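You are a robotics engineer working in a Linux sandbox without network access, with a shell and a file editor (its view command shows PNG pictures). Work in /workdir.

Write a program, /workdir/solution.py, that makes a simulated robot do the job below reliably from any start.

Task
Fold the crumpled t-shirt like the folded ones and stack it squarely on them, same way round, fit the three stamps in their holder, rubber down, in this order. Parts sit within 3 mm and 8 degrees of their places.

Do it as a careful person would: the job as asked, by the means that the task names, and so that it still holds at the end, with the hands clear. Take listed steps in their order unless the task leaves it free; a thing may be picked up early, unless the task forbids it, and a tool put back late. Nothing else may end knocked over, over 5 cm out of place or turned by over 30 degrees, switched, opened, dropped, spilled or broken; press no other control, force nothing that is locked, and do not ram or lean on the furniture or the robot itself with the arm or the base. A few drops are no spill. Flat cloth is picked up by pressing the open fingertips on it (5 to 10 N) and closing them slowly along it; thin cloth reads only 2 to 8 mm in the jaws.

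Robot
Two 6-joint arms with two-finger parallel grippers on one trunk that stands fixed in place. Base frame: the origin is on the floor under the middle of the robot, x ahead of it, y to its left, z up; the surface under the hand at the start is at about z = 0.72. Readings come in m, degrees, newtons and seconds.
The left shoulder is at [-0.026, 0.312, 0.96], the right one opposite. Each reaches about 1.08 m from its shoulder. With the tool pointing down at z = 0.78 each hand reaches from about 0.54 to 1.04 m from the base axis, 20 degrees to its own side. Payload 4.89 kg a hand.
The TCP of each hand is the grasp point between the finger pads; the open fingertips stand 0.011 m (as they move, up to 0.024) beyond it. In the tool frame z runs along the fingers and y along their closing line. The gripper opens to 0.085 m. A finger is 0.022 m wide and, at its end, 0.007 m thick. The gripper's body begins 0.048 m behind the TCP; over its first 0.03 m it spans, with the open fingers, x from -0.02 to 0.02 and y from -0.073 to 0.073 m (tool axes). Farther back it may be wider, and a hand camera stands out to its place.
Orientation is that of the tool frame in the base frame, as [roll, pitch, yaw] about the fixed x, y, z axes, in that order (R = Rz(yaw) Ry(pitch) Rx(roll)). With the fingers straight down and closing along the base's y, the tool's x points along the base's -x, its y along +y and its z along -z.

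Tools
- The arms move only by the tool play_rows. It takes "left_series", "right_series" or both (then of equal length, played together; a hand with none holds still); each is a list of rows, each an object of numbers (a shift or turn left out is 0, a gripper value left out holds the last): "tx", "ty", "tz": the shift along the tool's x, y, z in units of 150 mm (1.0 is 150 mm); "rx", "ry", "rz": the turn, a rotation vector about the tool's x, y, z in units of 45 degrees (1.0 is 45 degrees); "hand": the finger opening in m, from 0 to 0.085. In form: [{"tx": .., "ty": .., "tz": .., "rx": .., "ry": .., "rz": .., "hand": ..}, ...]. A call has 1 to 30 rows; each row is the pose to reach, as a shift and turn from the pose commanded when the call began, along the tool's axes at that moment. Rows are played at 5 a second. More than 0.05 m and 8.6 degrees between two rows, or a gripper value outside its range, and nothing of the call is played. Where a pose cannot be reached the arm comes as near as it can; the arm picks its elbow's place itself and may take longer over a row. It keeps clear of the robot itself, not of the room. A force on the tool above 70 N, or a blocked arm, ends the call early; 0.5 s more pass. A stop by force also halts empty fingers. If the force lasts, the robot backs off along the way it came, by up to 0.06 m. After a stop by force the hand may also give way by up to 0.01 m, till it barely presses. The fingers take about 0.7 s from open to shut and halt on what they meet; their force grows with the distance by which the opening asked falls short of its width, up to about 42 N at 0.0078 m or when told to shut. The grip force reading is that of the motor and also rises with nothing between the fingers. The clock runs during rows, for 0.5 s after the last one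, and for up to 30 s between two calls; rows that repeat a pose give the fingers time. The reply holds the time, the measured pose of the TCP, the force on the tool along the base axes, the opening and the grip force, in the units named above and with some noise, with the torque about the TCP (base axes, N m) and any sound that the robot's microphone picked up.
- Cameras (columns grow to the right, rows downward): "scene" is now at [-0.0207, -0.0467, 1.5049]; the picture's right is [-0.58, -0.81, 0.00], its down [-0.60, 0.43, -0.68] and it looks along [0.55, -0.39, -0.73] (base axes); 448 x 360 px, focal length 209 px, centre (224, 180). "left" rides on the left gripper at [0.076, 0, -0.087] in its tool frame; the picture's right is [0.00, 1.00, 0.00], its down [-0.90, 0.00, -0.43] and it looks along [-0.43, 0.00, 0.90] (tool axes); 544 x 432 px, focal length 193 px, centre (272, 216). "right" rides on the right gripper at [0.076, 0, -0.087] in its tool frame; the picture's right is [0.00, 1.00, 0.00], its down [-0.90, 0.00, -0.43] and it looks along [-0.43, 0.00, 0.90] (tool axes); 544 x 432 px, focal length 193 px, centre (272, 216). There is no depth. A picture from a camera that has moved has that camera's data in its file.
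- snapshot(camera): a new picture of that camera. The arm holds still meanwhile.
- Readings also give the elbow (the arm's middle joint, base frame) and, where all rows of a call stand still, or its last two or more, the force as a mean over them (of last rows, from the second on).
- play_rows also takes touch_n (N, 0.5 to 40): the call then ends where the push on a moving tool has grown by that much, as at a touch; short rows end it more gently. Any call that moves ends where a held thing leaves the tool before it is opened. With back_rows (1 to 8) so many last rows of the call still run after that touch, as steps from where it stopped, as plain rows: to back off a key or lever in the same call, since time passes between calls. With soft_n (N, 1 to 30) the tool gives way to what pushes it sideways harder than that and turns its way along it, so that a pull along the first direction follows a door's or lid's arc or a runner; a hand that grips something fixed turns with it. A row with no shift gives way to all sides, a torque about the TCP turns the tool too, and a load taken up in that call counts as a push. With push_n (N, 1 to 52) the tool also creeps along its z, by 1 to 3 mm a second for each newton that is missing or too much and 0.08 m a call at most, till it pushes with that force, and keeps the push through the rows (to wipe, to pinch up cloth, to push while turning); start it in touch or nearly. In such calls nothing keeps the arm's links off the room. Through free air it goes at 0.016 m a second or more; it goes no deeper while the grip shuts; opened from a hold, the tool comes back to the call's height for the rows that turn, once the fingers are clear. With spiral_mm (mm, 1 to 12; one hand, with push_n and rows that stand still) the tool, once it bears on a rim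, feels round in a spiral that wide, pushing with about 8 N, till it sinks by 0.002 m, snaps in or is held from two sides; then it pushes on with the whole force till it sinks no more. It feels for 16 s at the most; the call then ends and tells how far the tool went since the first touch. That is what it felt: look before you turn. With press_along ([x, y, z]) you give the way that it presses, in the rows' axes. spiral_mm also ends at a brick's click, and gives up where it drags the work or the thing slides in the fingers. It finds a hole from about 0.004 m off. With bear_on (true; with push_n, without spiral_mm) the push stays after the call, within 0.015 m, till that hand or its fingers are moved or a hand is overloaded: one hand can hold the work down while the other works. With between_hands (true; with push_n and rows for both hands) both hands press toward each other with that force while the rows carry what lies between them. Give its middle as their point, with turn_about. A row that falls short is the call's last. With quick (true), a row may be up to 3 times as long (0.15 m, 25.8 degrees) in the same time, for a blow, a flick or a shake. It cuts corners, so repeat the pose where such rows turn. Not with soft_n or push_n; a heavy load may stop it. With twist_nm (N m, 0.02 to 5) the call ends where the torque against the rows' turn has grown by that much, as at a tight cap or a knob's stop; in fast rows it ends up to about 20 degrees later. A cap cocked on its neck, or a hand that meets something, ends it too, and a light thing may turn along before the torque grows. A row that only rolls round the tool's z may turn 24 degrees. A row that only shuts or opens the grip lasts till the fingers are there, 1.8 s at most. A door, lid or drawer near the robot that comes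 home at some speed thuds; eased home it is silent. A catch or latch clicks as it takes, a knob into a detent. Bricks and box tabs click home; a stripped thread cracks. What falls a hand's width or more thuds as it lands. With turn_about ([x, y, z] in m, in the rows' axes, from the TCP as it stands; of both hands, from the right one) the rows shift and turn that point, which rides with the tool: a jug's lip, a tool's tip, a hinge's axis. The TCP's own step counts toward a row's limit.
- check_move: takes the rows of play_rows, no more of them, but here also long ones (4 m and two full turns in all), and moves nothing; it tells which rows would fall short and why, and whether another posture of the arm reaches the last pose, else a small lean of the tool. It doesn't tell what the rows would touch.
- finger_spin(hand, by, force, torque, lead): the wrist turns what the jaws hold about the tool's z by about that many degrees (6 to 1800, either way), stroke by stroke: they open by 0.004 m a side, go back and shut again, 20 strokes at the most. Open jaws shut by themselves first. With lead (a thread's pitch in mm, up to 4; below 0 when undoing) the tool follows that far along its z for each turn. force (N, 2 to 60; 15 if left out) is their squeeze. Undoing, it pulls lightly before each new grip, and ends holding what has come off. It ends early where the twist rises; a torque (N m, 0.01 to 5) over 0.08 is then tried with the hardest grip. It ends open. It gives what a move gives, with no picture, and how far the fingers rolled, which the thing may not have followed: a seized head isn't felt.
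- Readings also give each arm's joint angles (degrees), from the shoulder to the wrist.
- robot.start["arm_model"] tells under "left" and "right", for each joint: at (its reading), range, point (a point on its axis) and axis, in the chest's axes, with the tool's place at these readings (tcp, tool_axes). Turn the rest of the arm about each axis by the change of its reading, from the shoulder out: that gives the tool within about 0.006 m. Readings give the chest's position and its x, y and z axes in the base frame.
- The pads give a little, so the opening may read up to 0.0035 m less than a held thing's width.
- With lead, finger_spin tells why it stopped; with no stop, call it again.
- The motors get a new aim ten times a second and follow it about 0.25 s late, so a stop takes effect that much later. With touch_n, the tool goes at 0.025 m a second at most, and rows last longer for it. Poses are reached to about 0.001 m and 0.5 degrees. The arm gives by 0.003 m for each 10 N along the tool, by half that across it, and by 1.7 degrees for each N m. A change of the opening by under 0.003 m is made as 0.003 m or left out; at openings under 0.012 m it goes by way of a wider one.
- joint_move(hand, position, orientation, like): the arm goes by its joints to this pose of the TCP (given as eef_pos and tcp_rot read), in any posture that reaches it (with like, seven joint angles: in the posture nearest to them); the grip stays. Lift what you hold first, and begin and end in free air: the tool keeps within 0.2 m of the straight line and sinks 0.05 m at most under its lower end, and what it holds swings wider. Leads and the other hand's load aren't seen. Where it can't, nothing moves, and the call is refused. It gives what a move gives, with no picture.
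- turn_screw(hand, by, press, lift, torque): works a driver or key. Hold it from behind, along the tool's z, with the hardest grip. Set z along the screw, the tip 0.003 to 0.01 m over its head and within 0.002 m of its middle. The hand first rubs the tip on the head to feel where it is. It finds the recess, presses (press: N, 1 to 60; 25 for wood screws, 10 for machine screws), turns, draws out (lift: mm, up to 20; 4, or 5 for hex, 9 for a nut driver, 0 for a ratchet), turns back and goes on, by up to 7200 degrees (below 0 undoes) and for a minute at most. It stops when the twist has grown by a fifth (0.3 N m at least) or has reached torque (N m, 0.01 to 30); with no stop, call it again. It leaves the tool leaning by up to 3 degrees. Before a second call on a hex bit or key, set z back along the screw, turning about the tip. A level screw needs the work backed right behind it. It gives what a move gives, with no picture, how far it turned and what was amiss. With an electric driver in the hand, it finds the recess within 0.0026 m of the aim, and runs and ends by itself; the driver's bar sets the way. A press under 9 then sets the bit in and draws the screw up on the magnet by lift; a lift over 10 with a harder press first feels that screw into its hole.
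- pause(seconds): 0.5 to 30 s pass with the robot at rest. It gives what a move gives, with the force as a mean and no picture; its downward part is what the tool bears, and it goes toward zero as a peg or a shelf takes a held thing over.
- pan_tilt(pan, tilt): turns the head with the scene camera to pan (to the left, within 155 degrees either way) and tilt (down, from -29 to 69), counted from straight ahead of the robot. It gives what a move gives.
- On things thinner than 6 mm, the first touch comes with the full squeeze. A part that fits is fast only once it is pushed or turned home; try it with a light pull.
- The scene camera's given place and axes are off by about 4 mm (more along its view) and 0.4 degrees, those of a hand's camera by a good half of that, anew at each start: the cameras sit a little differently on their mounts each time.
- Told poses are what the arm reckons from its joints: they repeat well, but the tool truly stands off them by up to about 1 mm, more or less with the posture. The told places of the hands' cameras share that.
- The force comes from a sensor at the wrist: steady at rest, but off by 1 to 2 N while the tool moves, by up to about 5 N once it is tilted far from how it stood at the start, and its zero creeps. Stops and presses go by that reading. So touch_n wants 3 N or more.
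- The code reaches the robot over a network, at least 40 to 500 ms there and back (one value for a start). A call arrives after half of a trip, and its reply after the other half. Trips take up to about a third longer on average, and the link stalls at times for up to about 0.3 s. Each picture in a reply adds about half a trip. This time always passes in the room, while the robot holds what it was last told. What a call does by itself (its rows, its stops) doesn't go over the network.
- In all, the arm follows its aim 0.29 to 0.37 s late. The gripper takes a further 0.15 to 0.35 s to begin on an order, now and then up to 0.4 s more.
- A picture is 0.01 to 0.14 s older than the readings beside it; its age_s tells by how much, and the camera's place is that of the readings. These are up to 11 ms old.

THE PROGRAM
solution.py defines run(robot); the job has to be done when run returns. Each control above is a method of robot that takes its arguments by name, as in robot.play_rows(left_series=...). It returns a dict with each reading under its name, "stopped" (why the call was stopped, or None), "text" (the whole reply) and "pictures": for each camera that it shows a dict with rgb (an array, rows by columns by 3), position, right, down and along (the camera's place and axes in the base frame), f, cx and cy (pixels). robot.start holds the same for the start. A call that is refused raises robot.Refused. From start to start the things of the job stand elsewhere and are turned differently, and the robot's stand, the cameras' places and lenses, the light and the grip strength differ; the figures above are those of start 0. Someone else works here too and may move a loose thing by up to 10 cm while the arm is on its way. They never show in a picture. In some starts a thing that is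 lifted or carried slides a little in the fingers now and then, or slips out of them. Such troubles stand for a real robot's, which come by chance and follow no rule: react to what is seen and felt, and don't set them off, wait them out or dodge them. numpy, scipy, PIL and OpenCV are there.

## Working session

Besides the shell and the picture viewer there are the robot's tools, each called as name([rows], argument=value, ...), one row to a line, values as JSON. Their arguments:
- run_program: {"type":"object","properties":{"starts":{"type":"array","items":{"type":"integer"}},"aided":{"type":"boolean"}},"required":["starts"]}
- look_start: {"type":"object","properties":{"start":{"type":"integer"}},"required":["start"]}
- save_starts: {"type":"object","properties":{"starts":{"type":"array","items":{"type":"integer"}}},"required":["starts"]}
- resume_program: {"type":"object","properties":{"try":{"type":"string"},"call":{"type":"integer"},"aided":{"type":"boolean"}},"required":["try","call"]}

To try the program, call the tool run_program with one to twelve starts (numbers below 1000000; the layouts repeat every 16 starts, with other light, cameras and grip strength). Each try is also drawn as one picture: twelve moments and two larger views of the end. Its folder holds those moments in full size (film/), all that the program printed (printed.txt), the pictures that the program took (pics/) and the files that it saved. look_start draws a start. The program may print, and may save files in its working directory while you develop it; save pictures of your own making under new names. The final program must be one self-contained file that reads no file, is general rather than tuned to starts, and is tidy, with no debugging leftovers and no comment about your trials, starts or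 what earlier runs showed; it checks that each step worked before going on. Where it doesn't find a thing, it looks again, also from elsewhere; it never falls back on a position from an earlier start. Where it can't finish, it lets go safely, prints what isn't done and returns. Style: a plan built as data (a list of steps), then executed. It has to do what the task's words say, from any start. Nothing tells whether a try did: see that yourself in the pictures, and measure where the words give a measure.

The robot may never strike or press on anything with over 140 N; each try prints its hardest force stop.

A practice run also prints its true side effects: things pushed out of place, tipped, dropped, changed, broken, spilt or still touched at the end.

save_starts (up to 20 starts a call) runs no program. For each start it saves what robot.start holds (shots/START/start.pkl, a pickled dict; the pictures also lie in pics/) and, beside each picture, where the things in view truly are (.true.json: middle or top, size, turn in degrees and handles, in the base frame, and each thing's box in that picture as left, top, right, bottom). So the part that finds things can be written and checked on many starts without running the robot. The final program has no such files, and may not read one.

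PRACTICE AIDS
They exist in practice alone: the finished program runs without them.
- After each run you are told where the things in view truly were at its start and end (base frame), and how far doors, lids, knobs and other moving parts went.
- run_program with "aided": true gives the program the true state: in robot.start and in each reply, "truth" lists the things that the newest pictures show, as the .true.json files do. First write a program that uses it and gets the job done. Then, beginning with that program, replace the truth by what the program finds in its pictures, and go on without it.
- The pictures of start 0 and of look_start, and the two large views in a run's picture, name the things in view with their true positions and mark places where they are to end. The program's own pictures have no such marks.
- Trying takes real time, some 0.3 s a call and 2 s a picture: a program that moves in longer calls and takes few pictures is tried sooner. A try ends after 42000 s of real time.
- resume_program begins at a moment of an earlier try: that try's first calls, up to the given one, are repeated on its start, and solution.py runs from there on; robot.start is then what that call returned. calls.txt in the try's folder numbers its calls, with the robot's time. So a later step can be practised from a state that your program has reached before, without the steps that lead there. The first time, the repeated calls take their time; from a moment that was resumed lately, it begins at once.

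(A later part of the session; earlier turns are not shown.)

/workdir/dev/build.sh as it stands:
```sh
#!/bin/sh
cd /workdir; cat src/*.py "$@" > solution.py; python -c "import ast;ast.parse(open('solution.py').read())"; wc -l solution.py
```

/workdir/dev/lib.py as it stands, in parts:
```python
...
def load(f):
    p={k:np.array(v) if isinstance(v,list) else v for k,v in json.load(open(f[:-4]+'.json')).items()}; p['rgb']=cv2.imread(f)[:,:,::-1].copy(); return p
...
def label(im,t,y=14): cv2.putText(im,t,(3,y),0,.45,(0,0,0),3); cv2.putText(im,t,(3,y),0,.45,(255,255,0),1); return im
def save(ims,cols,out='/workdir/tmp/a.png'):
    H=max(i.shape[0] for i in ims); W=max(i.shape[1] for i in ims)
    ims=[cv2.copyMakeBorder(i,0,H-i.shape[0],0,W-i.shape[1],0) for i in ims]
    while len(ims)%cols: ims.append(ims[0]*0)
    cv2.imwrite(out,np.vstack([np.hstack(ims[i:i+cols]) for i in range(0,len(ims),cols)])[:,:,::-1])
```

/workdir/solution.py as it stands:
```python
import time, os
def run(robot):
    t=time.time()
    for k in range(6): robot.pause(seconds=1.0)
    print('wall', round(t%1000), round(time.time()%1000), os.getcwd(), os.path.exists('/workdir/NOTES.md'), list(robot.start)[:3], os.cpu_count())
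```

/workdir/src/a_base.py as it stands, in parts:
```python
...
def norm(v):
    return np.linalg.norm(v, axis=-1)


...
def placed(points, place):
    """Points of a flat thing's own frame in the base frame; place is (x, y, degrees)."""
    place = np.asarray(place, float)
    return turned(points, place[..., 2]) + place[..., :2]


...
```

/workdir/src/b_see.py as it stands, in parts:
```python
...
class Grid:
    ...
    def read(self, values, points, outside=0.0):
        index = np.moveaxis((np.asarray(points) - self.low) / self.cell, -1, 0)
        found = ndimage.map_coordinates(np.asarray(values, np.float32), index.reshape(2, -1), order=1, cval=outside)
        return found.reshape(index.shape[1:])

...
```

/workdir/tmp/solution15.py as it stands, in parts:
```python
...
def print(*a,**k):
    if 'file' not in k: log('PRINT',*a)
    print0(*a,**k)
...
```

```bash
cd /workdir && cat dev/dbg.py dev/e9.py dev/e10.py dev/mock.py dev/mockall.sh dev/stk.py dev/seq.py
```

```text
# ---- dev harness
import time, json, traceback, inspect
LOG=open('log.txt','w'); T0=time.time(); CAP=100
np.set_printoptions(precision=3,suppress=True,linewidth=200)
def log(*a,**k): print(*a,file=LOG,flush=True)
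HEAPS={0:(.462,-.886),1:(.362,-.058),2:(.385,-.039),3:(.429,-.774),4:(.363,-.822),5:(.376,-.895),6:(.852,-.318),7:(.39,-.868),8:(.392,-.117),9:(.364,-.062),10:(.344,-.027),11:(.424,-.176),12:(.462,-.009),13:(.355,-.019),14:(.41,-.075),15:(.326,-.047)}
SKIP={'play_rows','f','call','snapshot','view','play','move','travel','run','run0','<module>','<listcomp>','<genexpr>','<lambda>','where','w'}
def where(n=2):
    f=inspect.currentframe().f_back; out=[]
    while f and len(out)<n and f.f_code.co_name not in('run0','run'):
        if f.f_code.co_name not in SKIP: out.append(f.f_code.co_name)
        f=f.f_back
    return '-'.join(out[::-1])
class Spy:
    def __init__(s,robot):
        s.r=robot; s.start=robot.start; s.Refused=robot.Refused; s.n=0; s.true={}; s.note(s.start); s.last=s.start
    def note(s,r):
        for t in r.get('truth',[]):
            if t['name']=='folded blue t-shirt' and t['centre'][2]<.74: continue
            s.true[t['name']]=t
    def layout(s):
        c=s.true['blue t-shirt']['centre'][:2]; return min(HEAPS,key=lambda k:norm(vec(*HEAPS[k])-c))
    def __getattr__(s,name):
        def f(**k):
            t=time.time()
            if t-T0>CAP*60: raise RuntimeError('time cap')
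            try: r=getattr(s.r,name)(**k)
            except s.Refused as e: log('REFUSED',name,e); raise
            s.n+=1; s.note(r)
            if 'left_eef_pos' in r: s.last=r
            if name=='check_move': return r
            if name=='snapshot':
                sh=s.true.get('blue t-shirt'); tag=where()
                log(s.n,'snap',k['camera'],tag,*([sh.get('lies_open'),sh.get('top_z')] if sh else []))
                p=dict(r['pictures'][k['camera']]); fn='s%03d_%s_%s'%(s.n,k['camera'],tag)
                cv2.imwrite(fn+'.png',p.pop('rgb')[:,:,::-1]); p={a:np.array(b).tolist() for a,b in p.items()}
                if sh and 'own_corners' in sh: p['own']=sh['own_corners']+[sh['neck']]
                p['gap']=s.last.get(k['camera']+'_finger_gap',0); p['joints']=[s.last[h+'_eef_pos']+s.last[h+'_tcp_rot'] for h in HANDS]; json.dump(s.true,open('true%03d.json'%s.n,'w'))
                json.dump(p,open(fn+'.json','w')); return r
            log(s.n,where(1),*['%s=%s'%(a.replace('_series','')[:5],b if 'series' not in a else len(b)) for a,b in k.items() if a!='quick'],'real %.0f'%(time.time()-t),'t',r.get('t'),(r.get('stopped') or '').replace('stopped in row','STOP').replace('the force on the tool changed by as much as was asked','touch').split('; the commanded')[0][:110],
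              *['%s %s F%s g%s/%s'%(h[0],r.get(h+'_eef_pos'),r.get(h+'_contact_force'),r.get(h+'_finger_gap'),r.get(h+'_grasp_force')) for h in HANDS if h+'_series' in k])
            extra=[l for l in r['text'].split('\n') if l and not l.startswith(('t:','left_','right_','chest','head','left joints','right joints','stopped in'))]
            if extra: log('     ',extra)
            return r
        return f
Worker_check=Worker.check_cloth_unmoved
def traced(fn,show):
    def w(*a,**k):
        t=time.process_time(); r=fn(*a,**k); log('  #',where(1),fn.__name__,show(r,*a),'cpu %.1f'%(time.process_time()-t)); return r
    return w
def why(room,poses):
    P={**PARKED,**poses}; T={'apart':arms_apart(P['left'],P['right'])}
    for h,p in poses.items():
        st=posture(h,p).stretch; m=arm_margin(room,h,p)
        T.update({h[0]+'far':STRETCH_LIMIT+.01-st,h[0]+'near':st-STRETCH_LEAST,h[0]+'roll':.002*(ROLL_LIMIT-abs(roll(h,p))),h[0]+'self':clear_of_itself(arm_links(h,p)),h[0]+'tall':np.where(m<arm_margin(None,h,p),m,1.)})
    return ','.join('%s@%.1f:%.0f'%(k,T[k].argmin()/BETWEEN,T[k].min()*1000) for k in sorted(T,key=lambda k:T[k].min())[:2])
best_way=traced(best_way,lambda r,room,*a:'%.3f %s %s'%(r.margin,why(room,r.poses),{h:(p[0,:4].round(2).tolist(),p[-1].round(2).tolist()) for h,p in r.poses.items()}))
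Cloth.find=traced(Cloth.find,lambda r,c,sh,*a:'%s %.2f %s area %.2f print %s'%([k for k,v in globals().items() if v is sh],r.share,r.place,c.area/SHIRT_AREA,bool(c.print)))
Cloth.packet=traced(Cloth.packet,lambda r,c:r and '%.2f %s area %.4f'%(r.share,r.place,c.area))
Worker.check_cloth_unmoved=traced(Worker.check_cloth_unmoved,lambda r,w,h:vec(*w.unmoved)*1e4)
agreed_place=traced(agreed_place,lambda r,p,s:'%s from %s'%(r.round(4).tolist(),np.round(p,4).tolist()))
places_to_fold=traced(places_to_fold,lambda r,*a:'%s %s'%(r[0][0],r[1][[0,-1]]))
folding_margins=traced(folding_margins,lambda r,*a:'%.3f'%r.max())
run0=run; print0=print
def print(*a,**k):
    if 'file' not in k: log('PRINT',*a)
    print0(*a,**k)
def setup(spy): pass
def run(robot):
    global SPY
    SPY=Spy(robot)
    try: setup(SPY); run0(SPY)
    except Exception: log(traceback.format_exc()); print0('CRASH')

def oblique(work,c,z,ang):
    for a in ang:
        ch=[]
        for hand in HANDS:
            for d in (0,-20,20):
                yaw=a+d; p=pose(c-0.13*heading(yaw),z+0.075,yaw); p[3]-=360*np.round(roll(hand,p)/360); ch.append((min(both_margin(work.room,{hand:p}),.02)-1e-4*abs(d),hand,p))
        m,hand,p=max(ch,key=lambda c:c[0])
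        if m>0: work.travel({hand:p},{hand:OPEN}); work.snapshot(hand)
def seen(work,tag,side=True):
    c=stack_seen(work); f=c.packet(); sh=SPY.true['blue t-shirt']
    o=unplaced(c.outline,work.pile); log('SEEN',tag,'x %.3f %.3f y %.3f %.3f'%(o[:,0].min(),o[:,0].max(),o[:,1].min(),o[:,1].max()),sh['top_z'],unplaced(np.array(sh['corners']+[sh['neck']])[:,:2],work.pile).round(3).tolist())
    if side: oblique(work,placed(vec(-.107,0),work.pile),.79,work.pile[2]+vec(180,90))
    return c
def at_pile(work,pts,yaw):
    way=best_way(work.room,tracks_at([[pose(vec(x,y),z,yaw) for x,y,z in pts]],work.pile),may_lean=False); (hand,p),=way.poses.items(); return hand,p[::BETWEEN]
def stack_shirt(work):
    cloth=find_shirt(work)
    if not is_packet(cloth): raise Spoilt("the shirt has come unfolded")
    pl=cloth.packet().place; oblique(work,placed(vec(-.107,0),pl),.75,pl[2]+vec(180,90))
    work.pile = find_pile(work, placed(vec(-PACKET_LENGTH / 2, 0), work.pile)); log('PILE',work.pile)
    carry_to_pile(work, cloth, TABLE_Z)
    try:
        seen(work,'laid')
        hand,P=at_pile(work,[(x,0,PILE_Z+.015) for x in (-.17,-.11,-.05)],0)
        work.travel({hand:raised(P[0],.08)},{hand:0.03})
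        for p in P:
            work.move(Leg({hand:raised(work.pose(hand),p[2]+.07-work.pose(hand)[2])},GENTLE),Leg({hand:raised(p,.07)},GENTLE),Leg({hand:raised(p,.025)},.1)); work.play(Leg({hand:p},.025),touch_n=5)
        work.move(Leg({hand:raised(p,.08)},GENTLE))
        seen(work,'patted')
        work.travel({hand:raised(P[0],.08)},{hand:0.0})
        for p in P:
            work.move(Leg({hand:raised(p,.07)},GENTLE,{hand:0.0}),grip_leg([hand],0.0),Leg({hand:raised(p,.025)},.1)); work.play(Leg({hand:p},.025),touch_n=3)
            q=work.pose(hand); work.move(*[Leg({hand:raised(q,.002+fingertip(g)-fingertip(0))},.02,{hand:g}) for g in (.02,.04,.055,.07)],grip_leg([hand],.07),Leg({hand:raised(p,.07)},GENTLE))
        seen(work,'spread')
    except Setback as e: log('treat',e)
PLAN[5]=PLAN[5]._replace(action=stack_shirt)

CAP=92
ORDERS={1:'over base U buckle over',10:'U wiggle over drag buckle',13:'buckle drag over base U',9:'over buckle wiggle drag U',0:'wiggle buckle over U base',4:'U drag buckle over over'}
def vtracks(outline,z0,place,target,z1,v):
    if v=='U':
        edge=outline[np.argmin(abs(outline[:,1])+(outline[:,0]>-.1))]; start=pinch_pose(edge,vec(1,0),.045,z0)
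        first=[start,pose(start[:2]+(.12,0),PILE_Z+.26,start[3])]
        lays=[lay_track(vec(-PACKET_LENGTH+.045-.018,0),start[3],vec(-1,0),.18,l,CARRY_REST,.03,z1) for l in (15,-15)]
        return np.vstack([chained(tracks_at([first],place),tracks_at([l],target)) for l in lays]),1
    start=pinch_pose(collar_edge(outline,0.),vec(-1,0),CARRY_DEPTH,z0); s=start[:2]; y=start[3]
    first=[start,pose(s-(.12,0),PILE_Z+.26,y,(-15,0))]
    if v=='over': first=[start,pose(s-(.05,0),z0+.065,y),pose(s-(.15,0),z0+.11,y,(15,0)),pose(s-(.25,0),z0+.135,y,(20,0)),pose(s-(.2,0),PILE_Z+.26,y)]
    e=s+(.02,0); lay=lay_track(e,y,vec(1,0),.18,25,CARRY_REST,.09 if v=='drag' else .01,z1); lay[:3,4]=-15
    if v=='drag': lay=np.vstack([lay[:2],pose(e-(.15,0),z1+.08,y,(-15,0)),pose(e-(.08,0),z1+.04,y,(-20,0)),lay[-1:]])
    if v=='wiggle': lay=np.vstack([lay[:3],*[lay[2]+k*(lay[3]-lay[2])+(0,d,0,0,0,0) for k,d in ((.2,.035),(.5,-.035),(.8,.02))],lay[3:]])
    if v=='buckle': lay=np.vstack([lay[:2],pose(e-(.15,0),z1+.13,y,(-15,0)),pose(e-(.14,0),z1+.075,y,(-15,0)),lay[3:]])
    return chained(tracks_at([first],place),tracks_at([lay],target)),len(first)-1
def peek(work):
    h,=work.way.poses; p=work.pose(h); work.call('pan_tilt',pan=float(np.clip(bearing(p[:2]),-60,60)),tilt=50); work.snapshot('scene')
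def vcarry(work,cloth,z0,target,z1,v):
    place=cloth.packet().place; o=unplaced(cloth.outline,place)
    for v in (v,'buckle','base'):
        T,n=vtracks(o,z0,place,target,z1,v); way=best_way(work.room,T)
        if way.margin>ENOUGH: break
    log('VARIANT',v,z0,z1)
    work.check_cloth_unmoved=lambda h:None; work.cloth=cloth; work.pinch(way,CARRY_SPAN)
    work.carry(*legs_of(way.poses,GENTLE,0,n)); peek(work)
    work.carry(*legs_of(way.poses,.3,n,n+1),*legs_of(way.poses,.15,n+1)); work.release()
def seen(work,tag,target,z1):
    c=Cloth(work.look(placed(vec(-PACKET_LENGTH/2,0),target),0.33,z1+.02,0.19,0.0015)); sh=SPY.true['blue t-shirt']; f=c.packet()
    o=unplaced(c.outline,target); log('SEEN',SPY.n,tag,target.round(4).tolist(),z1,'x %.3f %.3f y %.3f %.3f'%(o[:,0].min(),o[:,0].max(),o[:,1].min(),o[:,1].max()),'thick %.0f'%((sh['top_z']-z1)*1000),'share %.2f'%(f.share if f else 0))
    return c
def at_pile(work,pts,yaw):
    way=best_way(work.room,tracks_at([[pose(vec(x,y),z,yaw) for x,y,z in pts]],work.pile),may_lean=False); (hand,p),=way.poses.items(); return hand,p[::BETWEEN],way.margin
def pats(work):
    hand,P,m=at_pile(work,[(x,0,PILE_Z+.012) for x in (-.185,-.12)],0)
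    if m<ENOUGH: hand,P,m=at_pile(work,[(x,0,PILE_Z+.012) for x in (-.16,-.11)],0)
    work.travel({hand:raised(P[0],.08)},{hand:0.03}); legs=[]
    for g in (.03,.08):
        for p in P: q=raised(p,fingertip(g)-fingertip(0)); legs+=[Leg({hand:raised(q,.06)},GENTLE,{hand:g}),Leg({hand:raised(q,.02)},.12),Leg({hand:q},.05),Leg({hand:raised(q,.06)},GENTLE)]
        work.move(*legs); legs=[]
def stack_shirt(work):
    cloth=find_shirt(work)
    if not is_packet(cloth): raise Spoilt("the shirt has come unfolded")
    home=cloth.packet().place; cloth=seen(work,'folded',home,TABLE_Z)
    work.pile=find_pile(work,placed(vec(-PACKET_LENGTH/2,0),work.pile)); z0=TABLE_Z
    for k,v in enumerate(ORDERS.get(LAYOUT,ORDERS[1]).split()):
        target,z1=(home,TABLE_Z) if k%2 else (work.pile,PILE_Z)
        try:
            vcarry(work,cloth,z0,target,z1,v); cloth=seen(work,v,target,z1); z0=z1
            if k%2==0: pats(work); cloth=seen(work,'pats',target,z1)
            if not cloth.print: break
        except Setback as e: log('treat',e); work.let_go(); break
def setup(spy):
    global LAYOUT; LAYOUT=spy.layout()
PLAN[5]=PLAN[5]._replace(action=stack_shirt); PLAN=PLAN[:6]+PLAN[-1:]
# kinematic mock with a scripted shirt. usage: mock.py layout
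import sys,pickle,json,os,glob
L=int(sys.argv[1]); os.makedirs(f'/workdir/tmp/mock{L}',exist_ok=True); os.chdir(f'/workdir/tmp/mock{L}')
exec(compile(open('/workdir/solution.py').read(),'/workdir/solution.py','exec'))
def load(f):
    p={k:np.array(v) if isinstance(v,list) else v for k,v in json.load(open(f[:-4]+'.json')).items()}; p['rgb']=cv2.imread(f)[:,:,::-1].copy(); return p
SV=sorted(glob.glob(f'/workdir/runs/009_start{L}/s*sv*.png')); VIEWS=[View(load(f),ROOM_GRID,TABLE_Z,None if 'scene' in f else .085) for f in SV]
Room0=Room; ROOM=Room0(VIEWS); Room=lambda v:ROOM
T={}
for f in glob.glob(f'/workdir/shots/{L}/pics/*.true.json'):
    for t in json.load(open(f))['things']:
        if not(t['name'].startswith('folded') and t['centre'][2]<.74): T[t['name']]=t
for f in glob.glob(f'/workdir/runs/009_start{L}/true*.json'): T.update(json.load(open(f)))
t=T.get('folded blue t-shirt') if L!=6 else dict(centre=[.35,.2],yaw=-45); PC=vec(*t['centre'][:2],t['yaw']+90); PILE=vec(*placed(vec(.107,0),PC),PC[2])
HOLD=vec(*ROOM.middle(ROOM.holders[0]),PC[2]); ST={s.name:vec(*T[s.name+' stamp']['centre'][:2],T[s.name+' stamp']['yaw']+90) if s.name+' stamp' in T else vec(*placed(vec(-.1,s.pocket[1]),HOLD),20) for s in STAMPS}
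hp=load(glob.glob('/workdir/runs/007_start2/s*heap*.png')[0]); c=vec(*HEAPS[2]); HEAP=Cloth(View(hp,Grid(c-.2,c+.2,.002),.728,.085)).outline-c
o=T['blue t-shirt']; full=lambda a,b:pattern(a,b)[0]
SH=dict(poly=HEAP,place=vec(*HEAPS[L],bearing(vec(*o['own_corners'][3][:2])-HEAPS[L])-bearing(hp['own'][3,:2]-c)),pr=None,n=0)
class Mock:
    class Refused(Exception): pass
    def __init__(s):
        s.start=pickle.load(open(f'/workdir/shots/{L}/start.pkl','rb')); s.st=dict(s.start); s.st['text']=''; s.st['t']=0; s.start['truth']=list(T.values()); s.held=None
    def pan_tilt(s,**k): return dict(s.st)
    def snapshot(s,camera):
        if camera=='scene': return dict(pictures=s.start['pictures'],text='')
        R=Rotation.from_euler('xyz',s.st[camera+'_tcp_rot'],degrees=True).as_matrix()
        p=dict(position=s.st[camera+'_eef_pos']+R@[.076,0,-.087],right=R@[0,1,0],down=R@[-.9025,0,-.4307],along=R@[-.4307,0,.9025],f=192.7,cx=272,cy=216)
        im=np.full((432,544,3),(200,186,156),np.uint8)
        def fill(q,z,col): cv2.fillPoly(im,[(np.stack(project(p,q,z),-1).clip(-2000,2000)*16).round().astype('i4')],col,cv2.LINE_AA,4)
        def pr(pl,z):
            for y,r,col in ((.049,.02,(220,70,70)),(0,.024,(240,240,230)),(-.049,.014,(50,130,90))): fill(placed(circle(2*r)[0]+(0,y),pl),z,col)
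        B=(105,146,158); fill(placed(PACKET[0],PILE),.758,B); pr(vec(*placed(vec(-.138,0),PILE),PILE[2]),.758)
        z=SH.get('z',.728); fill(placed(SH['poly'],SH['place']),z,B)
        if SH['pr'] is not None: pr(vec(*placed(vec(*SH['pr'][:2]),SH['place']),SH['place'][2]+SH['pr'][2]),z)
        fill(placed(rectangle(*HOLDER_SIZE)[0],HOLD),RIM_Z,(230,140,68))
        for st in STAMPS: fill(placed(st.shape[0]+st.pocket,HOLD),RIM_Z,(190,116,56))
        for st,col in zip(STAMPS,((220,80,70),(230,205,70),(70,130,95))): fill(placed(st.shape[0],ST[st.name]),.752,(205,160,100)); fill(placed(circle(.014)[0],ST[st.name]),.752,col)
        p['rgb']=im; return dict(pictures={camera:p},text='')
    def play_rows(s,**k):
        a=Arms(s); a.readings=s.st; R0={h:Rotation.from_euler('xyz',s.st[h+'_tcp_rot'],degrees=True) for h in HANDS}; p0={h:vec(*s.st[h+'_eef_pos']) for h in HANDS}
        hs=[h for h in HANDS if h+'_series' in k]; n=len(k[hs[0]+'_series']); assert n<=30; s.st['t']=round(s.st['t']+n*.2+1,1); w=where(1)
        for i in range(n):
            for h in hs:
                v=np.array([[0]*6]+[list(r.values())[:6] for r in k[h+'_series']]); d=v[i+1]-v[i]; q=3 if k.get('quick') else 1
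                assert (Rotation.from_rotvec(v[i,3:]*45,degrees=True).inv()*Rotation.from_rotvec(v[i+1,3:]*45,degrees=True)).magnitude()<.15*q and norm(d[:3])*.15<=.05*q,(d,q)
                s.st[h+'_eef_pos']=(p0[h]+R0[h].apply(v[i+1,:3]*.15*(.2 if w=='pull_taut' else .6 if 'touch_n' in k and w!='grip_stamp' else 1))).round(4).tolist(); s.st[h+'_tcp_rot']=(R0[h]*Rotation.from_rotvec(v[i+1,3:]*45,degrees=True)).as_euler('xyz',degrees=True).tolist()
                if 'hand' in k[h+'_series'][i]: s.st[h+'_finger_gap']=max(.004,k[h+'_series'][i]['hand']+.009*(w=='grip_stamp'))
                p=a.pose(h); st=posture(h,p).stretch
                if arm_margin(ROOM,h,p)<-.008: log('WARN margin',h,i,p,arm_margin(ROOM,h,p),arm_margin(None,h,p))
                if st>.815 or st<.16 or abs(roll(h,p))>168: log('WARN',h,i,p,st,roll(h,p))
            ap=arms_apart(a.pose('left'),a.pose('right'))
            if ap<-.005: log('WARN apart',i,ap)
        return dict(s.st)
RNG=np.random.default_rng(int(os.environ.get('SEED',0))+100*L); NOISE=float(os.environ.get('NOISE',0))
rel0=Worker.release
def release(w,*a,**k):
    who=where(4); P=w.way.poses; E=np.array([p[-1] for p in P.values()]); S=np.array([p[-1-4*BETWEEN] for p in P.values()]); d=unit((E-S).mean(0)[:2]); m=E[:,:2].mean(0); ang=bearing(d)
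    F0=np.array([p[0] for p in P.values()]); FU=(E[norm(F0[:,:2]-SH['place'][:2]).argmin(),:2]-m)@turned(d,90)>0
    if 'draw_out' in who: SH.update(poly=np.array([(.02,.01),(-.15,.07),(-.47,.08),(-.46,-.08),(-.15,-.04),(.02,-.01)]),place=vec(*m,ang),pr=(-.23,.01,-90),z=.728)
    elif 'by_ends' in who: SH.update(poly=np.vstack([[(-.105,0)],OPEN_SIDE[5:],np.multiply(OPEN_SIDE[:4:-1],(1,-1))]),place=vec(*(m+.11*d),ang),pr=(-.14,0,0) if FU else None)
    elif 'lay_flat' in who:
        e=RNG.uniform(-1,1,3)*NOISE; d=turned(d,7*e[2]); m=m+.008*e[:2]
        SH.update(poly=FLAT[0],place=vec(*(m+.069*d),bearing(d)) if 'shoulders' in where(5) else vec(*(m-.395*d),bearing(d)+180),pr=None,n=0)
    elif 'fold_side' in who: SH['n']+=len(P); SH.update(poly=[0,full(SLANTED_SIDE,OPEN_SIDE),full(FOLDED_SIDE,OPEN_SIDE),full(FOLDED_SIDE,SLANTED_SIDE),STRIP[0],STRIP[0]][SH['n']])
    elif 'fold_across' in who: SH.update(poly=PACKET[0],place=vec(*placed(vec(-.44,0),SH['place']),SH['place'][2]+180),pr=(-.15,0,0))
    elif 'vcarry' in who: SH['k']=SH.get('k',0)+1; SH.setdefault('home',SH['place']); SH.update(place=PILE if SH['k']%2 else SH['home'],z=.777 if SH['k']%2 else .735)
    elif 'carry_to' in who: SH.update(place=PILE,z=.777)
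    rel0(w,*a,**k)
Worker.release=release
t=time.time(); run(Mock()); print0('time',time.time()-t)
cd /workdir; printf '%s\n' ${@:-0 1 3 4 5 6 8 9 10 11 13 14} | xargs -P2 -I{} sh -c 'timeout 250 python dev/mock.py {} > tmp/mock{}.out 2>&1'
for L in ${@:-0 1 3 4 5 6 8 9 10 11 13 14}; do echo "== $L $(grep best_way tmp/mock$L/log.txt | head -16| awk '{printf "%s:%s ",substr($2,1,5),$4*1000}') $(grep -c WARN tmp/mock$L/log.txt)W $(grep -o ' t [0-9.]*' tmp/mock$L/log.txt | tail -1)"; grep -E 'PRINT|Error' tmp/mock$L/log.txt | grep -v 'All steps' | uniq | head -3 | cut -c1-150; done
# stk.py run starts: top views (target frame) of 'seen' shots + peeks
exec(open('/workdir/dev/lib.py').read())
import re
run=int(sys.argv[1]); ims=[]; N=int(os.environ.get('N',6))
class G2:
    def __init__(s,pl,h,c): g=Grid((-.107-h,-h),(-.107+h,h),c); s.own=g; s.points=placed(g.points,pl); s.cell=c
for L in sys.argv[2:]:
    d=glob.glob(f'/workdir/runs/{run:03d}_*{L}')[0] if L[0]=='_' else f'/workdir/runs/{run:03d}_start{L}'
    S={int(l.split()[1]):l for l in open(d+'/log.txt').read().split('\n') if l.startswith('SEEN')}; row=[]
    for f in sorted(glob.glob(d+'/s*_seen*png')+glob.glob(d+'/s*peek*png')):
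        p=load(f); n=int(os.path.basename(f)[1:4])
        if 'peek' in f:
            if int(os.environ.get('OB',1))==0: continue
            u,v=project(p,p['own'][:,:2].mean(0),p['own'][:,2].mean()); im=cv2.resize(cv2.getRectSubPix(p['rgb'],(100,100),(float(u),float(v))),(256,256),interpolation=cv2.INTER_CUBIC); t=''
        elif n in S:
            l=S[n]; pl=vec(*eval(re.search(r'\[.*\]',l)[0])); z=float(l.split(']')[1].split()[0]); t=l.split()[2]+' '+l.split('thick')[1].replace('share ','')
            g=G2(pl,.16,.00125); im=up(View(p,g,z+.015).rgb); dots(im,g.own,rectangle(.229,.189)[0][::3]+(-.107,0),(255,0,0),1,0)
            for q,col in zip(p.get('own',[]),((255,0,0),(255,128,0),(0,255,0),(0,255,255),(255,0,255))): dots(im,g.own,unplaced(q[:2],pl),col,1,2)
        else: continue
        row.append(label(np.ascontiguousarray(im[:256,:256]),'%s:%s %s'%(L,n,t)))
    while len(row)%N: row.append(row[0]*0)
    ims+=row
save(ims,N)
# seq.py run start [start..]: top views of the shirt at each look
exec(open('/workdir/dev/lib.py').read())
run=int(sys.argv[1]); ims=[]; N=int(os.environ.get('N',8)); K=float(os.environ.get('K',.003)); A=int(os.environ.get('A',0)); B=int(os.environ.get('B',999))
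for L in sys.argv[2:]:
    fs=[f for f in sorted(set(shot(run,L,'find_shirt')+shot(run,L,'stack_shirt-look')+shot(run,L,'on_pile'))) if A<=int(os.path.basename(f)[1:4])<=B]; row=[]
    lg=open(f'/workdir/runs/{run:03d}_start{L}/log.txt').read().split('\n')
    for f in fs:
        p=load(f); n=int(os.path.basename(f)[1:4])
        if 'own' in p: c=(p['own'][:,:2].max(0)+p['own'][:,:2].min(0))/2
        else: c=(p['position']+p['along']*(p['position'][2]-.72)/-p['along'][2])[:2]+0; c=c+unit(p['position'][:2]-c)*.15
        g=Grid(c-.34,c+.34,K); v=View(p,g,.728); im=up(v.rgb)
        i=next(k for k,l in enumerate(lg) if l.startswith('%d snap'%n)); nx=''
        for l in lg[i+1:]:
            if 'best_way' in l: nx=l.split()[1]
            if l[:1].isdigit(): break
        if 'own' in p:
            for q,col in zip(p['own'],((255,0,0),(255,128,0),(0,255,0),(0,255,255),(255,0,255))): dots(im,g,q[:2],col,1,2)
        row.append(label(label(im,'%s:%d %s'%(L,n,nx)),'%.2f %.2f'%tuple(c),im.shape[0]-5))
    while len(row)%N: row.append(row[0]*0)
    ims+=row
save(ims,N)
```

```bash
cd /workdir && sh dev/build.sh dev/dbg.py && time NOISE=1 SEED=2 sh dev/mockall.sh 13 9 10 6 1 0 2>&1 | tail -60
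```

```text
1826 solution.py
== 13 draw_:48 broad:16 lay_f:13 fold_:17 fold_:-18 fold_:-21 fold_:-18 fold_:6 fold_:25 fold_:7 carry:66 way_t:93 way_t:110 way_t:97  0W  t 277.8
== 9 draw_:52 broad:10 lay_f:21 fold_:-62 fold_:-99 fold_:16 fold_:-26 fold_:-11 fold_:102 fold_:-31 fold_:-4 fold_:-31 fold_:-3 fold_:12 fold_:14 fold_:-9  0W  t 280.6
== 10 draw_:66 broad:31 lay_f:21 fold_:-33 fold_:-10 fold_:-4 fold_:25 fold_:7 fold_:1 fold_:-2 fold_:2 carry:29 way_t:48 way_t:118 way_t:73  6W  t 281.8
== 6 draw_:30 broad:24 lay_f:27 fold_:-94 fold_:-88 fold_:172 fold_:-23 fold_:-15 fold_:29 fold_:0 fold_:-38 fold_:131 fold_:-49 fold_:-89 fold_:27 fold_:24  0W  t 280.4
== 1 draw_:53 broad:30 lay_f:25 fold_:-100 fold_:-100 fold_:8 fold_:-14 fold_:-8 fold_:27 fold_:11 fold_:23 carry:27 way_t:111 way_t:114 way_t:99  0W  t 276.0
== 0 draw_:32 broad:71 lay_f:34 fold_:24 fold_:4 fold_:36 carry:59 way_t:105 way_t:113 way_t:104  0W  t 277.6
real	4m11.872s
user	7m48.721s
sys	0m3.356s
```

```bash
cd /workdir && grep -B3 -A1 WARN tmp/mock10/log.txt | cut -c1-220 | head -50; for L in 13 9 10 6 1 0; do echo "$L: $(cat tmp/mock$L.out | tail -1) $(grep -o 'cpu [0-9.]*' tmp/mock$L/log.txt | awk '{s+=$2; if($2>m)m=$2} END{print s, m}')"; done
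```

```text
44 pinch left=8 right=8 push_=6 real 0 t 72.6  l [0.5421, 0.0849, 0.7473] F[0.0, 0.0, 0.0] g0.004/0.0 r [0.3065, 0.1671, 0.7473] F[0.0, 0.0, 0.0] g0.004/0.1
45 carry left=14 right=14 real 0 t 76.4  l [0.6896, -0.0342, 1.1936] F[0.0, 0.0, 0.0] g0.004/0.0 r [0.458, -0.1348, 1.1904] F[0.0, 0.0, 0.0] g0.004/0.1
46 lay_down left=13 right=13 real 0 t 80.0  l [0.5376, 0.3902, 0.7546] F[0.0, 0.0, 0.0] g0.004/0.0 r [0.3027, 0.2915, 0.7531] F[0.0, 0.0, 0.0] g0.004/0.1
WARN apart 6 -0.017723037943003193
WARN apart 7 -0.027674024699431095
47 release left=8 right=8 real 0 t 82.6  l [0.5198, 0.439, 0.844] F[0.0, 0.0, 0.0] g0.03/0.0 r [0.285, 0.3184, 0.84] F[0.0, 0.0, 0.0] g0.03/0.1
WARN apart 0 -0.03575277392327097
WARN apart 1 -0.01524791985640251
48 look left=23 right=23 real 0 t 88.2  l [0.4944, 0.137, 1.258] F[0.0, 0.0, 0.0] g0.085/0.0 r [0.02, -0.77, 1.2] F[0.0, 0.0, 0.0] g0.03/0.1
--
  # pinch check_cloth_unmoved [0. 0.] cpu 0.0
77 pinch left=8 right=8 push_=6 real 0 t 147.8  l [0.6248, 0.0506, 0.7473] F[0.0, 0.0, 0.0] g0.004/0.0 r [0.4837, -0.0114, 0.747] F[0.0, 0.0, 0.0] g0.004/0.1
78 fold_over left=14 right=14 real 0 t 151.6  l [0.4877, 0.3763, 0.7661] F[0.0, 0.0, 0.0] g0.004/0.0 r [0.3445, 0.3031, 0.765] F[0.0, 0.0, 0.0] g0.004/0.1
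WARN apart 6 -0.01451422160847115
79 release left=7 right=7 real 0 t 154.0  l [0.4716, 0.4242, 0.8545] F[0.0, 0.0, 0.0] g0.03/0.0 r [0.3209, 0.3259, 0.8517] F[0.0, 0.0, 0.0] g0.03/0.1
WARN apart 0 -0.02117233658799237
80 look left=23 right=23 real 0 t 159.6  l [0.4409, 0.2864, 1.258] F[0.0, 0.0, 0.0] g0.085/0.0 r [0.02, -0.77, 1.2] F[0.0, 0.0, 0.0] g0.03/0.1
13: time 79.26925611495972 84.6 35.0
9: time 80.75963187217712 84.2 33.5
10: time 92.69351029396057 91.7 42.4
6: time 68.19141840934753 71.9 28.5
1: time 94.5861279964447 94.8 45.5
0: time 76.20936584472656 75.6 35.1
```

```bash
cd /workdir && cat dev/stack.py dev/lib.py; grep -H SEEN runs/014_start*/log.txt runs/015_start*/log.txt | cut -c1-130; N=6 python dev/stk.py 15 1 10 && echo ok
```

```text
# stack.py run start..: pile, packet and stacked pictures in the pile's frame
exec(open('/workdir/dev/lib.py').read())
run=int(sys.argv[1]); ims=[]; N=int(os.environ.get('N',4))
for L in sys.argv[2:]:
    fp=shot(run,L,'find_pile')[0]; p=load(fp); c=(p['position']+unit(p['along']*(0,0,1))*0)[:2]
    lg=open(f'/workdir/runs/{run:03d}_start{L}/log.txt').read(); import re
    P=vec(*map(float,re.search(r'find_pile packet \S+ \[([^\]]*)\]',lg)[1].split()))
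    def pic(f,pl,z):
        g=Grid((-.27,-.15),(.06,.15),.0009); g.points=placed(g.points,pl); p=load(f); im=up(View(p,g,z).rgb); g=Grid((-.27,-.15),(.06,.15),.0009)
        dots(im,g,PACKET[0],(255,255,0),1,1); t=''
        if 'own' in p:
            for q,col in zip(p['own'],((255,0,0),(255,128,0),(0,255,0),(0,255,255),(255,0,255))): dots(im,g,unplaced(q[:2],pl),col,1,3)
            s=truth(f)['blue t-shirt']; t=' %s top %.3f'%(s.get('size'),s['top_z'])
        return label(im,'%s:%s%s'%(L,os.path.basename(f)[1:4],t))
    row=[]
    for f in sorted(shot(run,L,'fold_across-find_shirt')+shot(run,L,'stack_shirt-find_shirt')+shot(run,L,'find_shirt')[-1:])[-1:]:
        m=re.search(r'\n%d snap.*\n(?:  #.*\n)*?  #.*packet \S+ \[([^\]]*)\]'%int(os.path.basename(f)[1:4]),lg)
        if m: row.append(pic(f,vec(*map(float,m[1].split())),.735))
    row+=[pic(f,P,.775) for f in shot(run,L,'stack_shirt-look')+shot(run,L,'on_pile')]
    ims+=row
save(ims,N)
import glob,json,sys,pickle,os,time
for f in sorted(glob.glob('/workdir/src/*.py')): exec(compile(open(f).read(),f,'exec'))
np.set_printoptions(precision=4,suppress=True,linewidth=200)
def load(f):
    p={k:np.array(v) if isinstance(v,list) else v for k,v in json.load(open(f[:-4]+'.json')).items()}; p['rgb']=cv2.imread(f)[:,:,::-1].copy(); return p
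def shot(run,s,pat): return sorted(glob.glob(f'/workdir/runs/{run:03d}_start{s}/s*{pat}*png'))
def truth(f): return json.load(open(os.path.dirname(f)+'/true'+os.path.basename(f)[1:4]+'.json'))
def up(im,k=1): 
    im=np.ascontiguousarray(np.clip(im,0,255).astype('u1')[::-1,::-1])
    if im.ndim==2: im=np.dstack([im]*3)
    return cv2.resize(im,None,fx=k,fy=k,interpolation=cv2.INTER_NEAREST if k>=1 else cv2.INTER_AREA)
def px(g,p,k=1):
    n=np.array(g.points.shape[:2]); i=(n-.5-(np.asarray(p)-g.low)/g.cell)*k
    return np.round(i[...,::-1]).astype(int)
def dots(im,g,pts,col,k=1,r=1):
    for q in px(g,np.reshape(pts,(-1,2)),k): cv2.circle(im,(int(q[0]),int(q[1])),r,col,-1)
def label(im,t,y=14): cv2.putText(im,t,(3,y),0,.45,(0,0,0),3); cv2.putText(im,t,(3,y),0,.45,(255,255,0),1); return im
def save(ims,cols,out='/workdir/tmp/a.png'):
    H=max(i.shape[0] for i in ims); W=max(i.shape[1] for i in ims)
    ims=[cv2.copyMakeBorder(i,0,H-i.shape[0],0,W-i.shape[1],0) for i in ims]
    while len(ims)%cols: ims.append(ims[0]*0)
    cv2.imwrite(out,np.vstack([np.hstack(ims[i:i+cols]) for i in range(0,len(ims),cols)])[:,:,::-1])
runs/014_start1/log.txt:SEEN laid x -0.230 -0.005 y -0.095 0.101 0.826 [[-0.042, 0.09], [-0.214, 0.069], [-0.195, -0.09], [-0.005,
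runs/014_start1/log.txt:SEEN patted x -0.230 -0.007 y -0.097 0.100 0.824 [[-0.052, 0.093], [-0.215, 0.069], [-0.194, -0.091], [-0.
runs/014_start1/log.txt:SEEN spread x -0.228 -0.007 y -0.098 0.107 0.819 [[-0.053, 0.097], [-0.211, 0.087], [-0.199, -0.092], [-0.
runs/014_start10/log.txt:SEEN laid x -0.219 -0.007 y -0.089 0.091 0.836 [[-0.028, 0.093], [-0.212, 0.064], [-0.198, -0.073], [0.00
runs/014_start10/log.txt:SEEN patted x -0.218 -0.009 y -0.089 0.092 0.823 [[-0.028, 0.094], [-0.214, 0.065], [-0.201, -0.073], [-0
runs/014_start10/log.txt:SEEN spread x -0.222 -0.004 y -0.089 0.091 0.82 [[-0.034, 0.092], [-0.218, 0.054], [-0.199, -0.083], [-0.
runs/014_start13/log.txt:SEEN laid x -0.228 -0.012 y -0.092 0.098 0.816 [[-0.188, 0.09], [-0.217, -0.064], [-0.041, -0.092], [-0.0
runs/014_start13/log.txt:SEEN patted x -0.227 -0.011 y -0.093 0.096 0.806 [[-0.192, 0.089], [-0.219, -0.064], [-0.044, -0.094], [-
runs/014_start13/log.txt:SEEN spread x -0.230 -0.010 y -0.096 0.115 0.804 [[-0.183, 0.109], [-0.228, -0.049], [-0.057, -0.1], [-0.
runs/014_start6/log.txt:SEEN laid x -0.216 -0.002 y -0.087 0.094 0.811 [[-0.205, 0.074], [-0.213, -0.07], [-0.027, -0.078], [-0.01
runs/014_start6/log.txt:SEEN patted x -0.216 -0.000 y -0.088 0.095 0.803 [[-0.205, 0.074], [-0.216, -0.07], [-0.027, -0.08], [-0.0
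runs/014_start6/log.txt:SEEN spread x -0.215 0.000 y -0.100 0.093 0.799 [[-0.018, 0.079], [-0.205, 0.078], [-0.21, -0.094], [-0.02
runs/015_start1/log.txt:SEEN 82 folded [0.6937, 0.2565, 18.7563] 0.72 x -0.218 -0.010 y -0.091 0.097 thick 58 share 0.98
runs/015_start10/log.txt:SEEN 81 folded [0.6472, 0.3614, 49.8314] 0.72 x -0.215 -0.006 y -0.097 0.095 thick 38 share 0.99
runs/015_start10/log.txt:SEEN 93 U [0.3882, 0.6637, 1.1139] 0.762 x -0.216 0.009 y -0.106 0.088 thick 51 share 0.83
ok
```

```bash
cd /workdir && ls runs/014_start6 | grep -E 'seen|oblique' | grep png; cat > tmp/t6.py <<'E'
exec(open('/workdir/dev/lib.py').read())
ims=[]
for L in (1,10,13,6):
    fs=sorted(glob.glob(f'/workdir/runs/014_start{L}/s*oblique*png')+glob.glob(f'/workdir/runs/014_start{L}/s*stack_seen*png'))
    row=[]
    for f in fs:
        p=load(f); im=p['rgb']
        c=(p['own'][:,:2].max(0)+p['own'][:,:2].min(0))/2 if 'own' in p else None
        if 'stack_seen' in f: im=im[216-95:216+130+20,272-122:272+123]; im=cv2.resize(p['rgb'][20:240,162:382],(300,300),interpolation=cv2.INTER_CUBIC)
        else: im=cv2.resize(im[0:300,122:422],(300,300))
        row.append(label(np.ascontiguousarray(im),'%d %s'%(L,os.path.basename(f)[1:4])))
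    row=row[:5]+row[-3:-1]
    while len(row)<7: row.append(row[0]*0)
    ims+=row
save(ims,7)
E
python tmp/t6.py && echo ok
```

```text
s111_right_stack_shirt-oblique.png
s113_left_stack_shirt-oblique.png
s124_left_stack_seen-look.png
s126_left_seen-oblique.png
s128_right_seen-oblique.png
s138_left_stack_seen-look.png
s140_left_seen-oblique.png
s142_right_seen-oblique.png
s154_left_stack_seen-look.png
s156_left_seen-oblique.png
s158_right_seen-oblique.png
ok
```

View /workdir/tmp/a.png

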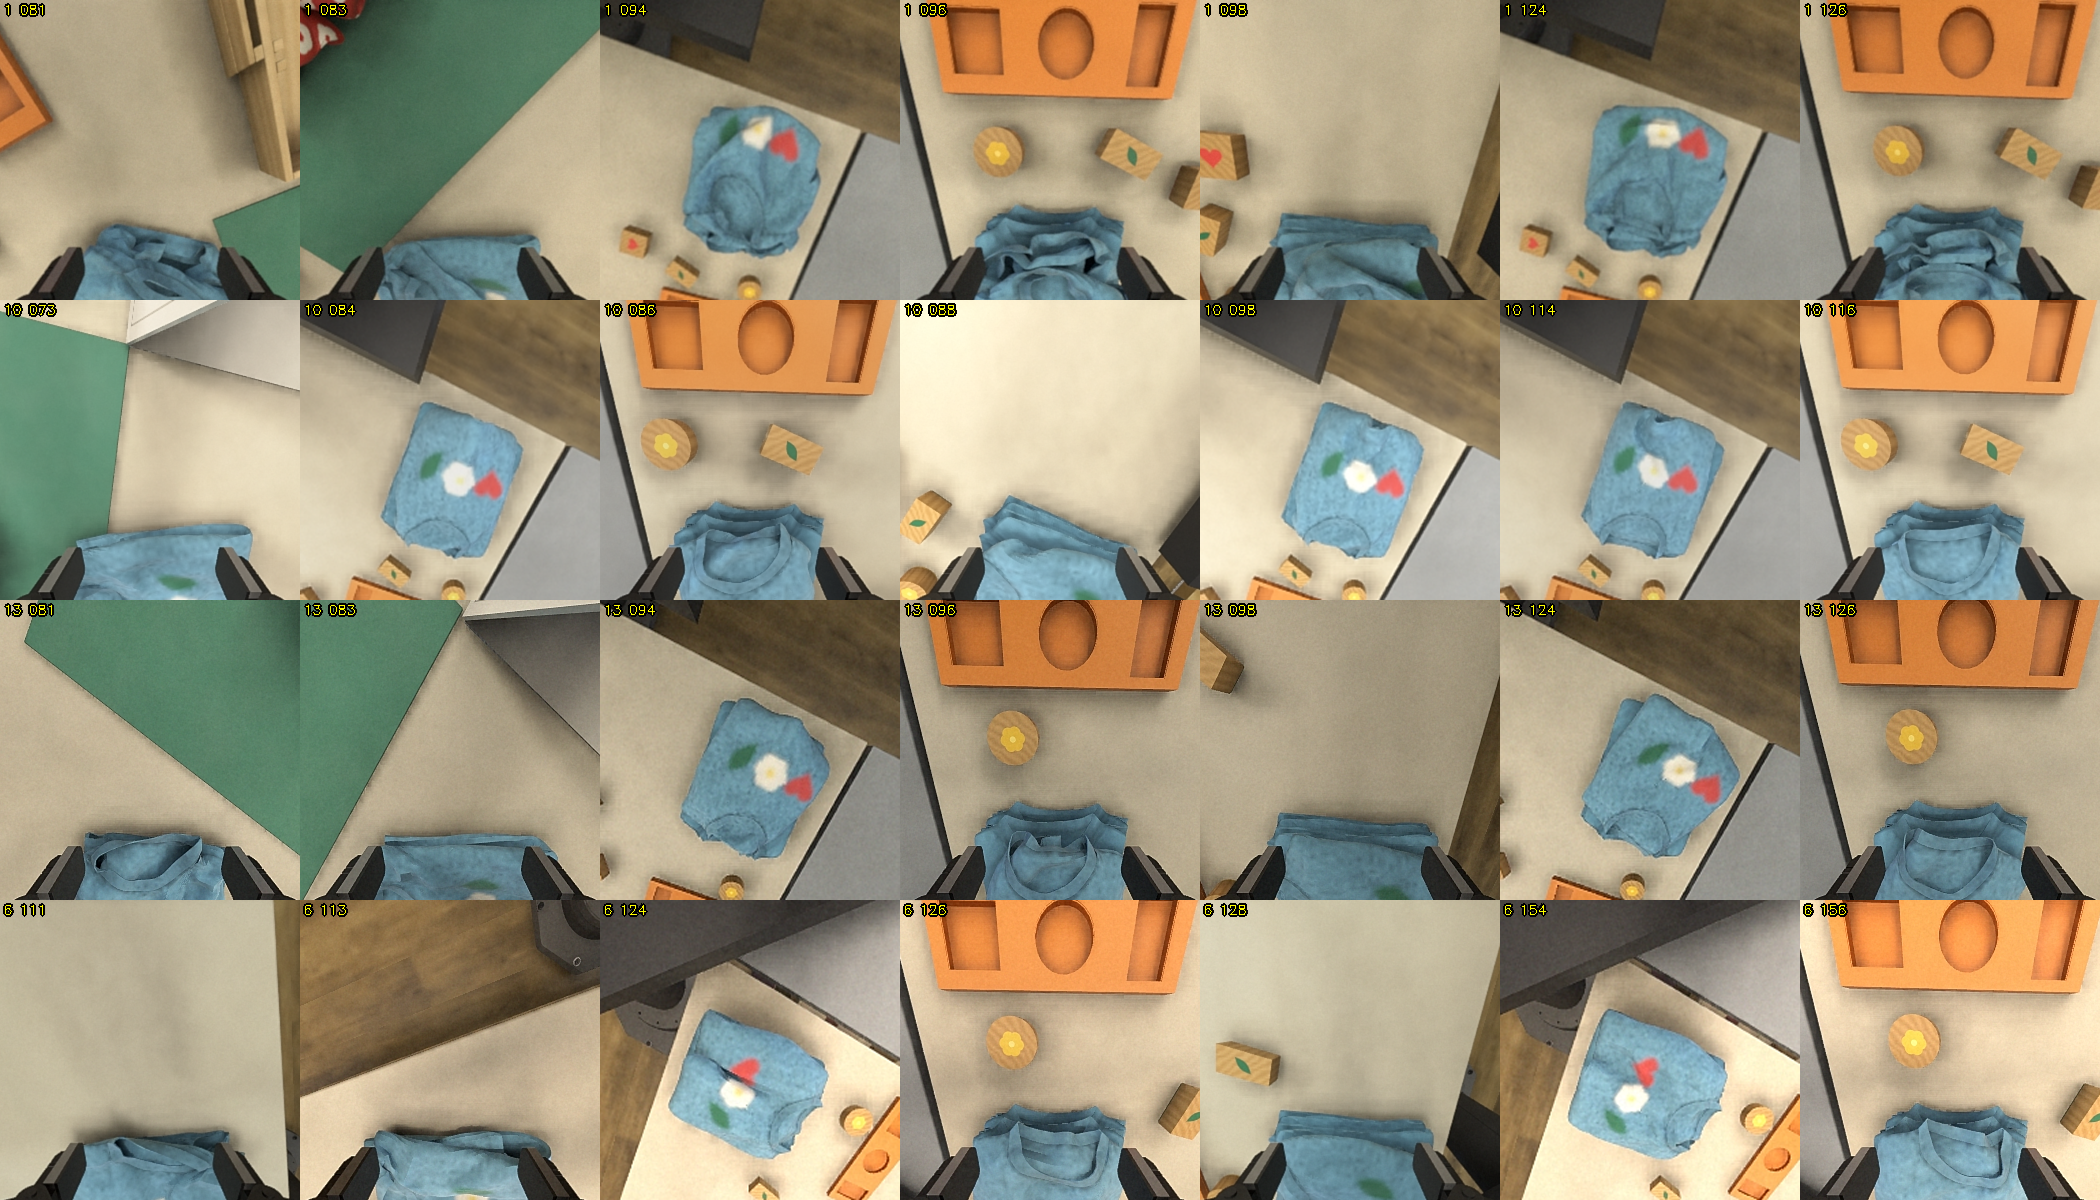

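```bash
cd /workdir && cat dev/rooms.py; python - <<'E'
exec(open('/workdir/dev/lib.py').read())
for L in list(range(16))+[17,18,24,25,26,28,29,41,42,44,45]:
    T={}
    for f in glob.glob(f'/workdir/shots/{L}/pics/*.true.json'):
        for t in json.load(open(f))['things']:
            if not(t['name'].startswith('folded') and t['centre'][2]<.74): T[t['name']]=t
    for f in glob.glob(f'/workdir/runs/009_start{L}/true*.json'): T.update(json.load(open(f)))
    t=T.get('folded blue t-shirt')
    if not t: print(L,None); continue
    PC=vec(*t['centre'][:2],t['yaw']+90); P=vec(*placed(vec(.107,0),PC),PC[2])
    print(L,PC,[round(float(norm(placed(vec(*q),P)-ARM_FOOT['right'])),3) for q in ((-.03,-.06),(-.03,-.075),(-.107,-.075),(-.22,-.06))])
E
python -c "
import json;print(json.load(open('/workdir/runs/014_start6/true154.json'))['blue t-shirt'])"
```

```text
exec(open('/workdir/dev/lib.py').read())
HEAPS={0:(.462,-.886),1:(.362,-.058),2:(.385,-.039),3:(.429,-.774),4:(.363,-.822),5:(.376,-.895),6:(.852,-.318),7:(.39,-.868),8:(.392,-.117),9:(.364,-.062),10:(.344,-.027),11:(.424,-.176),12:(.462,-.009),13:(.355,-.019),14:(.41,-.075),15:(.326,-.047)}
def room_of(L,run=9,pat='sv'):
    V=[View(load(f),ROOM_GRID,TABLE_Z,None if 'scene' in f else .085) for f in shot(run,L,pat)]
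    R=Room(V); T={}
    for f in glob.glob(f'/workdir/runs/{run:03d}_start{L}/true*.json'): T.update(json.load(open(f)))
    t=T.get('folded blue t-shirt') if L%16!=6 else dict(centre=[.35,.2],yaw=-45); PC=vec(*t['centre'][:2],t['yaw']+90); PILE=vec(*placed(vec(.107,0),PC),PC[2])
    pile=min(R.shirts,key=lambda p:norm(R.middle(p)-PC[:2])); heap=next(p for p in R.shirts if p is not pile); R.settle(pile,heap)
    return R,V,PILE
def room_pic(R,V):
    w=sum(v.seen for v in V); im=sum(v.rgb*v.seen[...,None] for v in V)/np.maximum(w,1)[...,None]
    im[R.tall_distance<0]=im[R.tall_distance<0]*.5+(120,0,0); im[(R.clear_depth>0)&(R.clear_depth<.012)]=(0,255,0)
    return up(im,2)
0 [ 0.376 -0.15   1.   ] [0.447, 0.44, 0.372, 0.291]
1 [0.333 0.603 1.   ] [1.026, 1.012, 0.987, 0.974]
2 [0.382 0.668 4.   ] [1.109, 1.096, 1.065, 1.042]
3 [ 0.383 -0.147  1.   ] [0.455, 0.448, 0.38, 0.298]
4 [ 0.385 -0.129  6.   ] [0.473, 0.467, 0.397, 0.31]
5 [ 0.383 -0.147  1.   ] [0.455, 0.448, 0.38, 0.298]
6 None
7 [ 0.383 -0.147  1.   ] [0.455, 0.448, 0.38, 0.298]
8 [0.378 0.56  3.   ] [1.006, 0.993, 0.961, 0.938]
9 [0.333 0.703 1.   ] [1.121, 1.107, 1.083, 1.073]
10 [0.283 0.653 1.   ] [1.058, 1.044, 1.023, 1.017]
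11 [0.38  0.557 0.   ] [0.999, 0.986, 0.957, 0.94]
12 [0.383 0.653 1.   ] [1.091, 1.077, 1.049, 1.033]
13 [0.333 0.703 1.   ] [1.121, 1.107, 1.083, 1.073]
14 [0.33  0.577 4.   ] [1.006, 0.992, 0.962, 0.943]
15 [0.333 0.603 1.   ] [1.026, 1.012, 0.987, 0.974]
17 [0.333 0.603 1.   ] [1.026, 1.012, 0.987, 0.974]
18 [0.382 0.668 4.   ] [1.109, 1.096, 1.065, 1.042]
24 [0.378 0.56  3.   ] [1.006, 0.993, 0.961, 0.938]
25 [0.333 0.703 1.   ] [1.121, 1.107, 1.083, 1.073]
26 [0.283 0.653 1.   ] [1.058, 1.044, 1.023, 1.017]
28 [0.383 0.653 1.   ] [1.091, 1.077, 1.049, 1.033]
29 [0.333 0.703 1.   ] [1.121, 1.107, 1.083, 1.073]
41 [0.333 0.703 1.   ] [1.121, 1.107, 1.083, 1.073]
42 [0.283 0.653 1.   ] [1.058, 1.044, 1.023, 1.017]
44 [0.383 0.653 1.   ] [1.091, 1.077, 1.049, 1.033]
45 [0.333 0.703 1.   ] [1.121, 1.107, 1.083, 1.073]
{'name': 'blue t-shirt', 'centre': [0.336, 0.19, 0.777], 'corners': [[0.346, 0.323, 0.764], [0.216, 0.189, 0.776], [0.335, 0.065, 0.776], [0.455, 0.206, 0.764]], 'top_z': 0.799, 'own_corners': [[0.383, 0.265, 0.776], [0.427, 0.228, 0.776], [0.363, 0.117, 0.763], [0.318, 0.201, 0.777]], 'lies_open': 0.26, 'neck': [0.429, 0.261, 0.773]}
```

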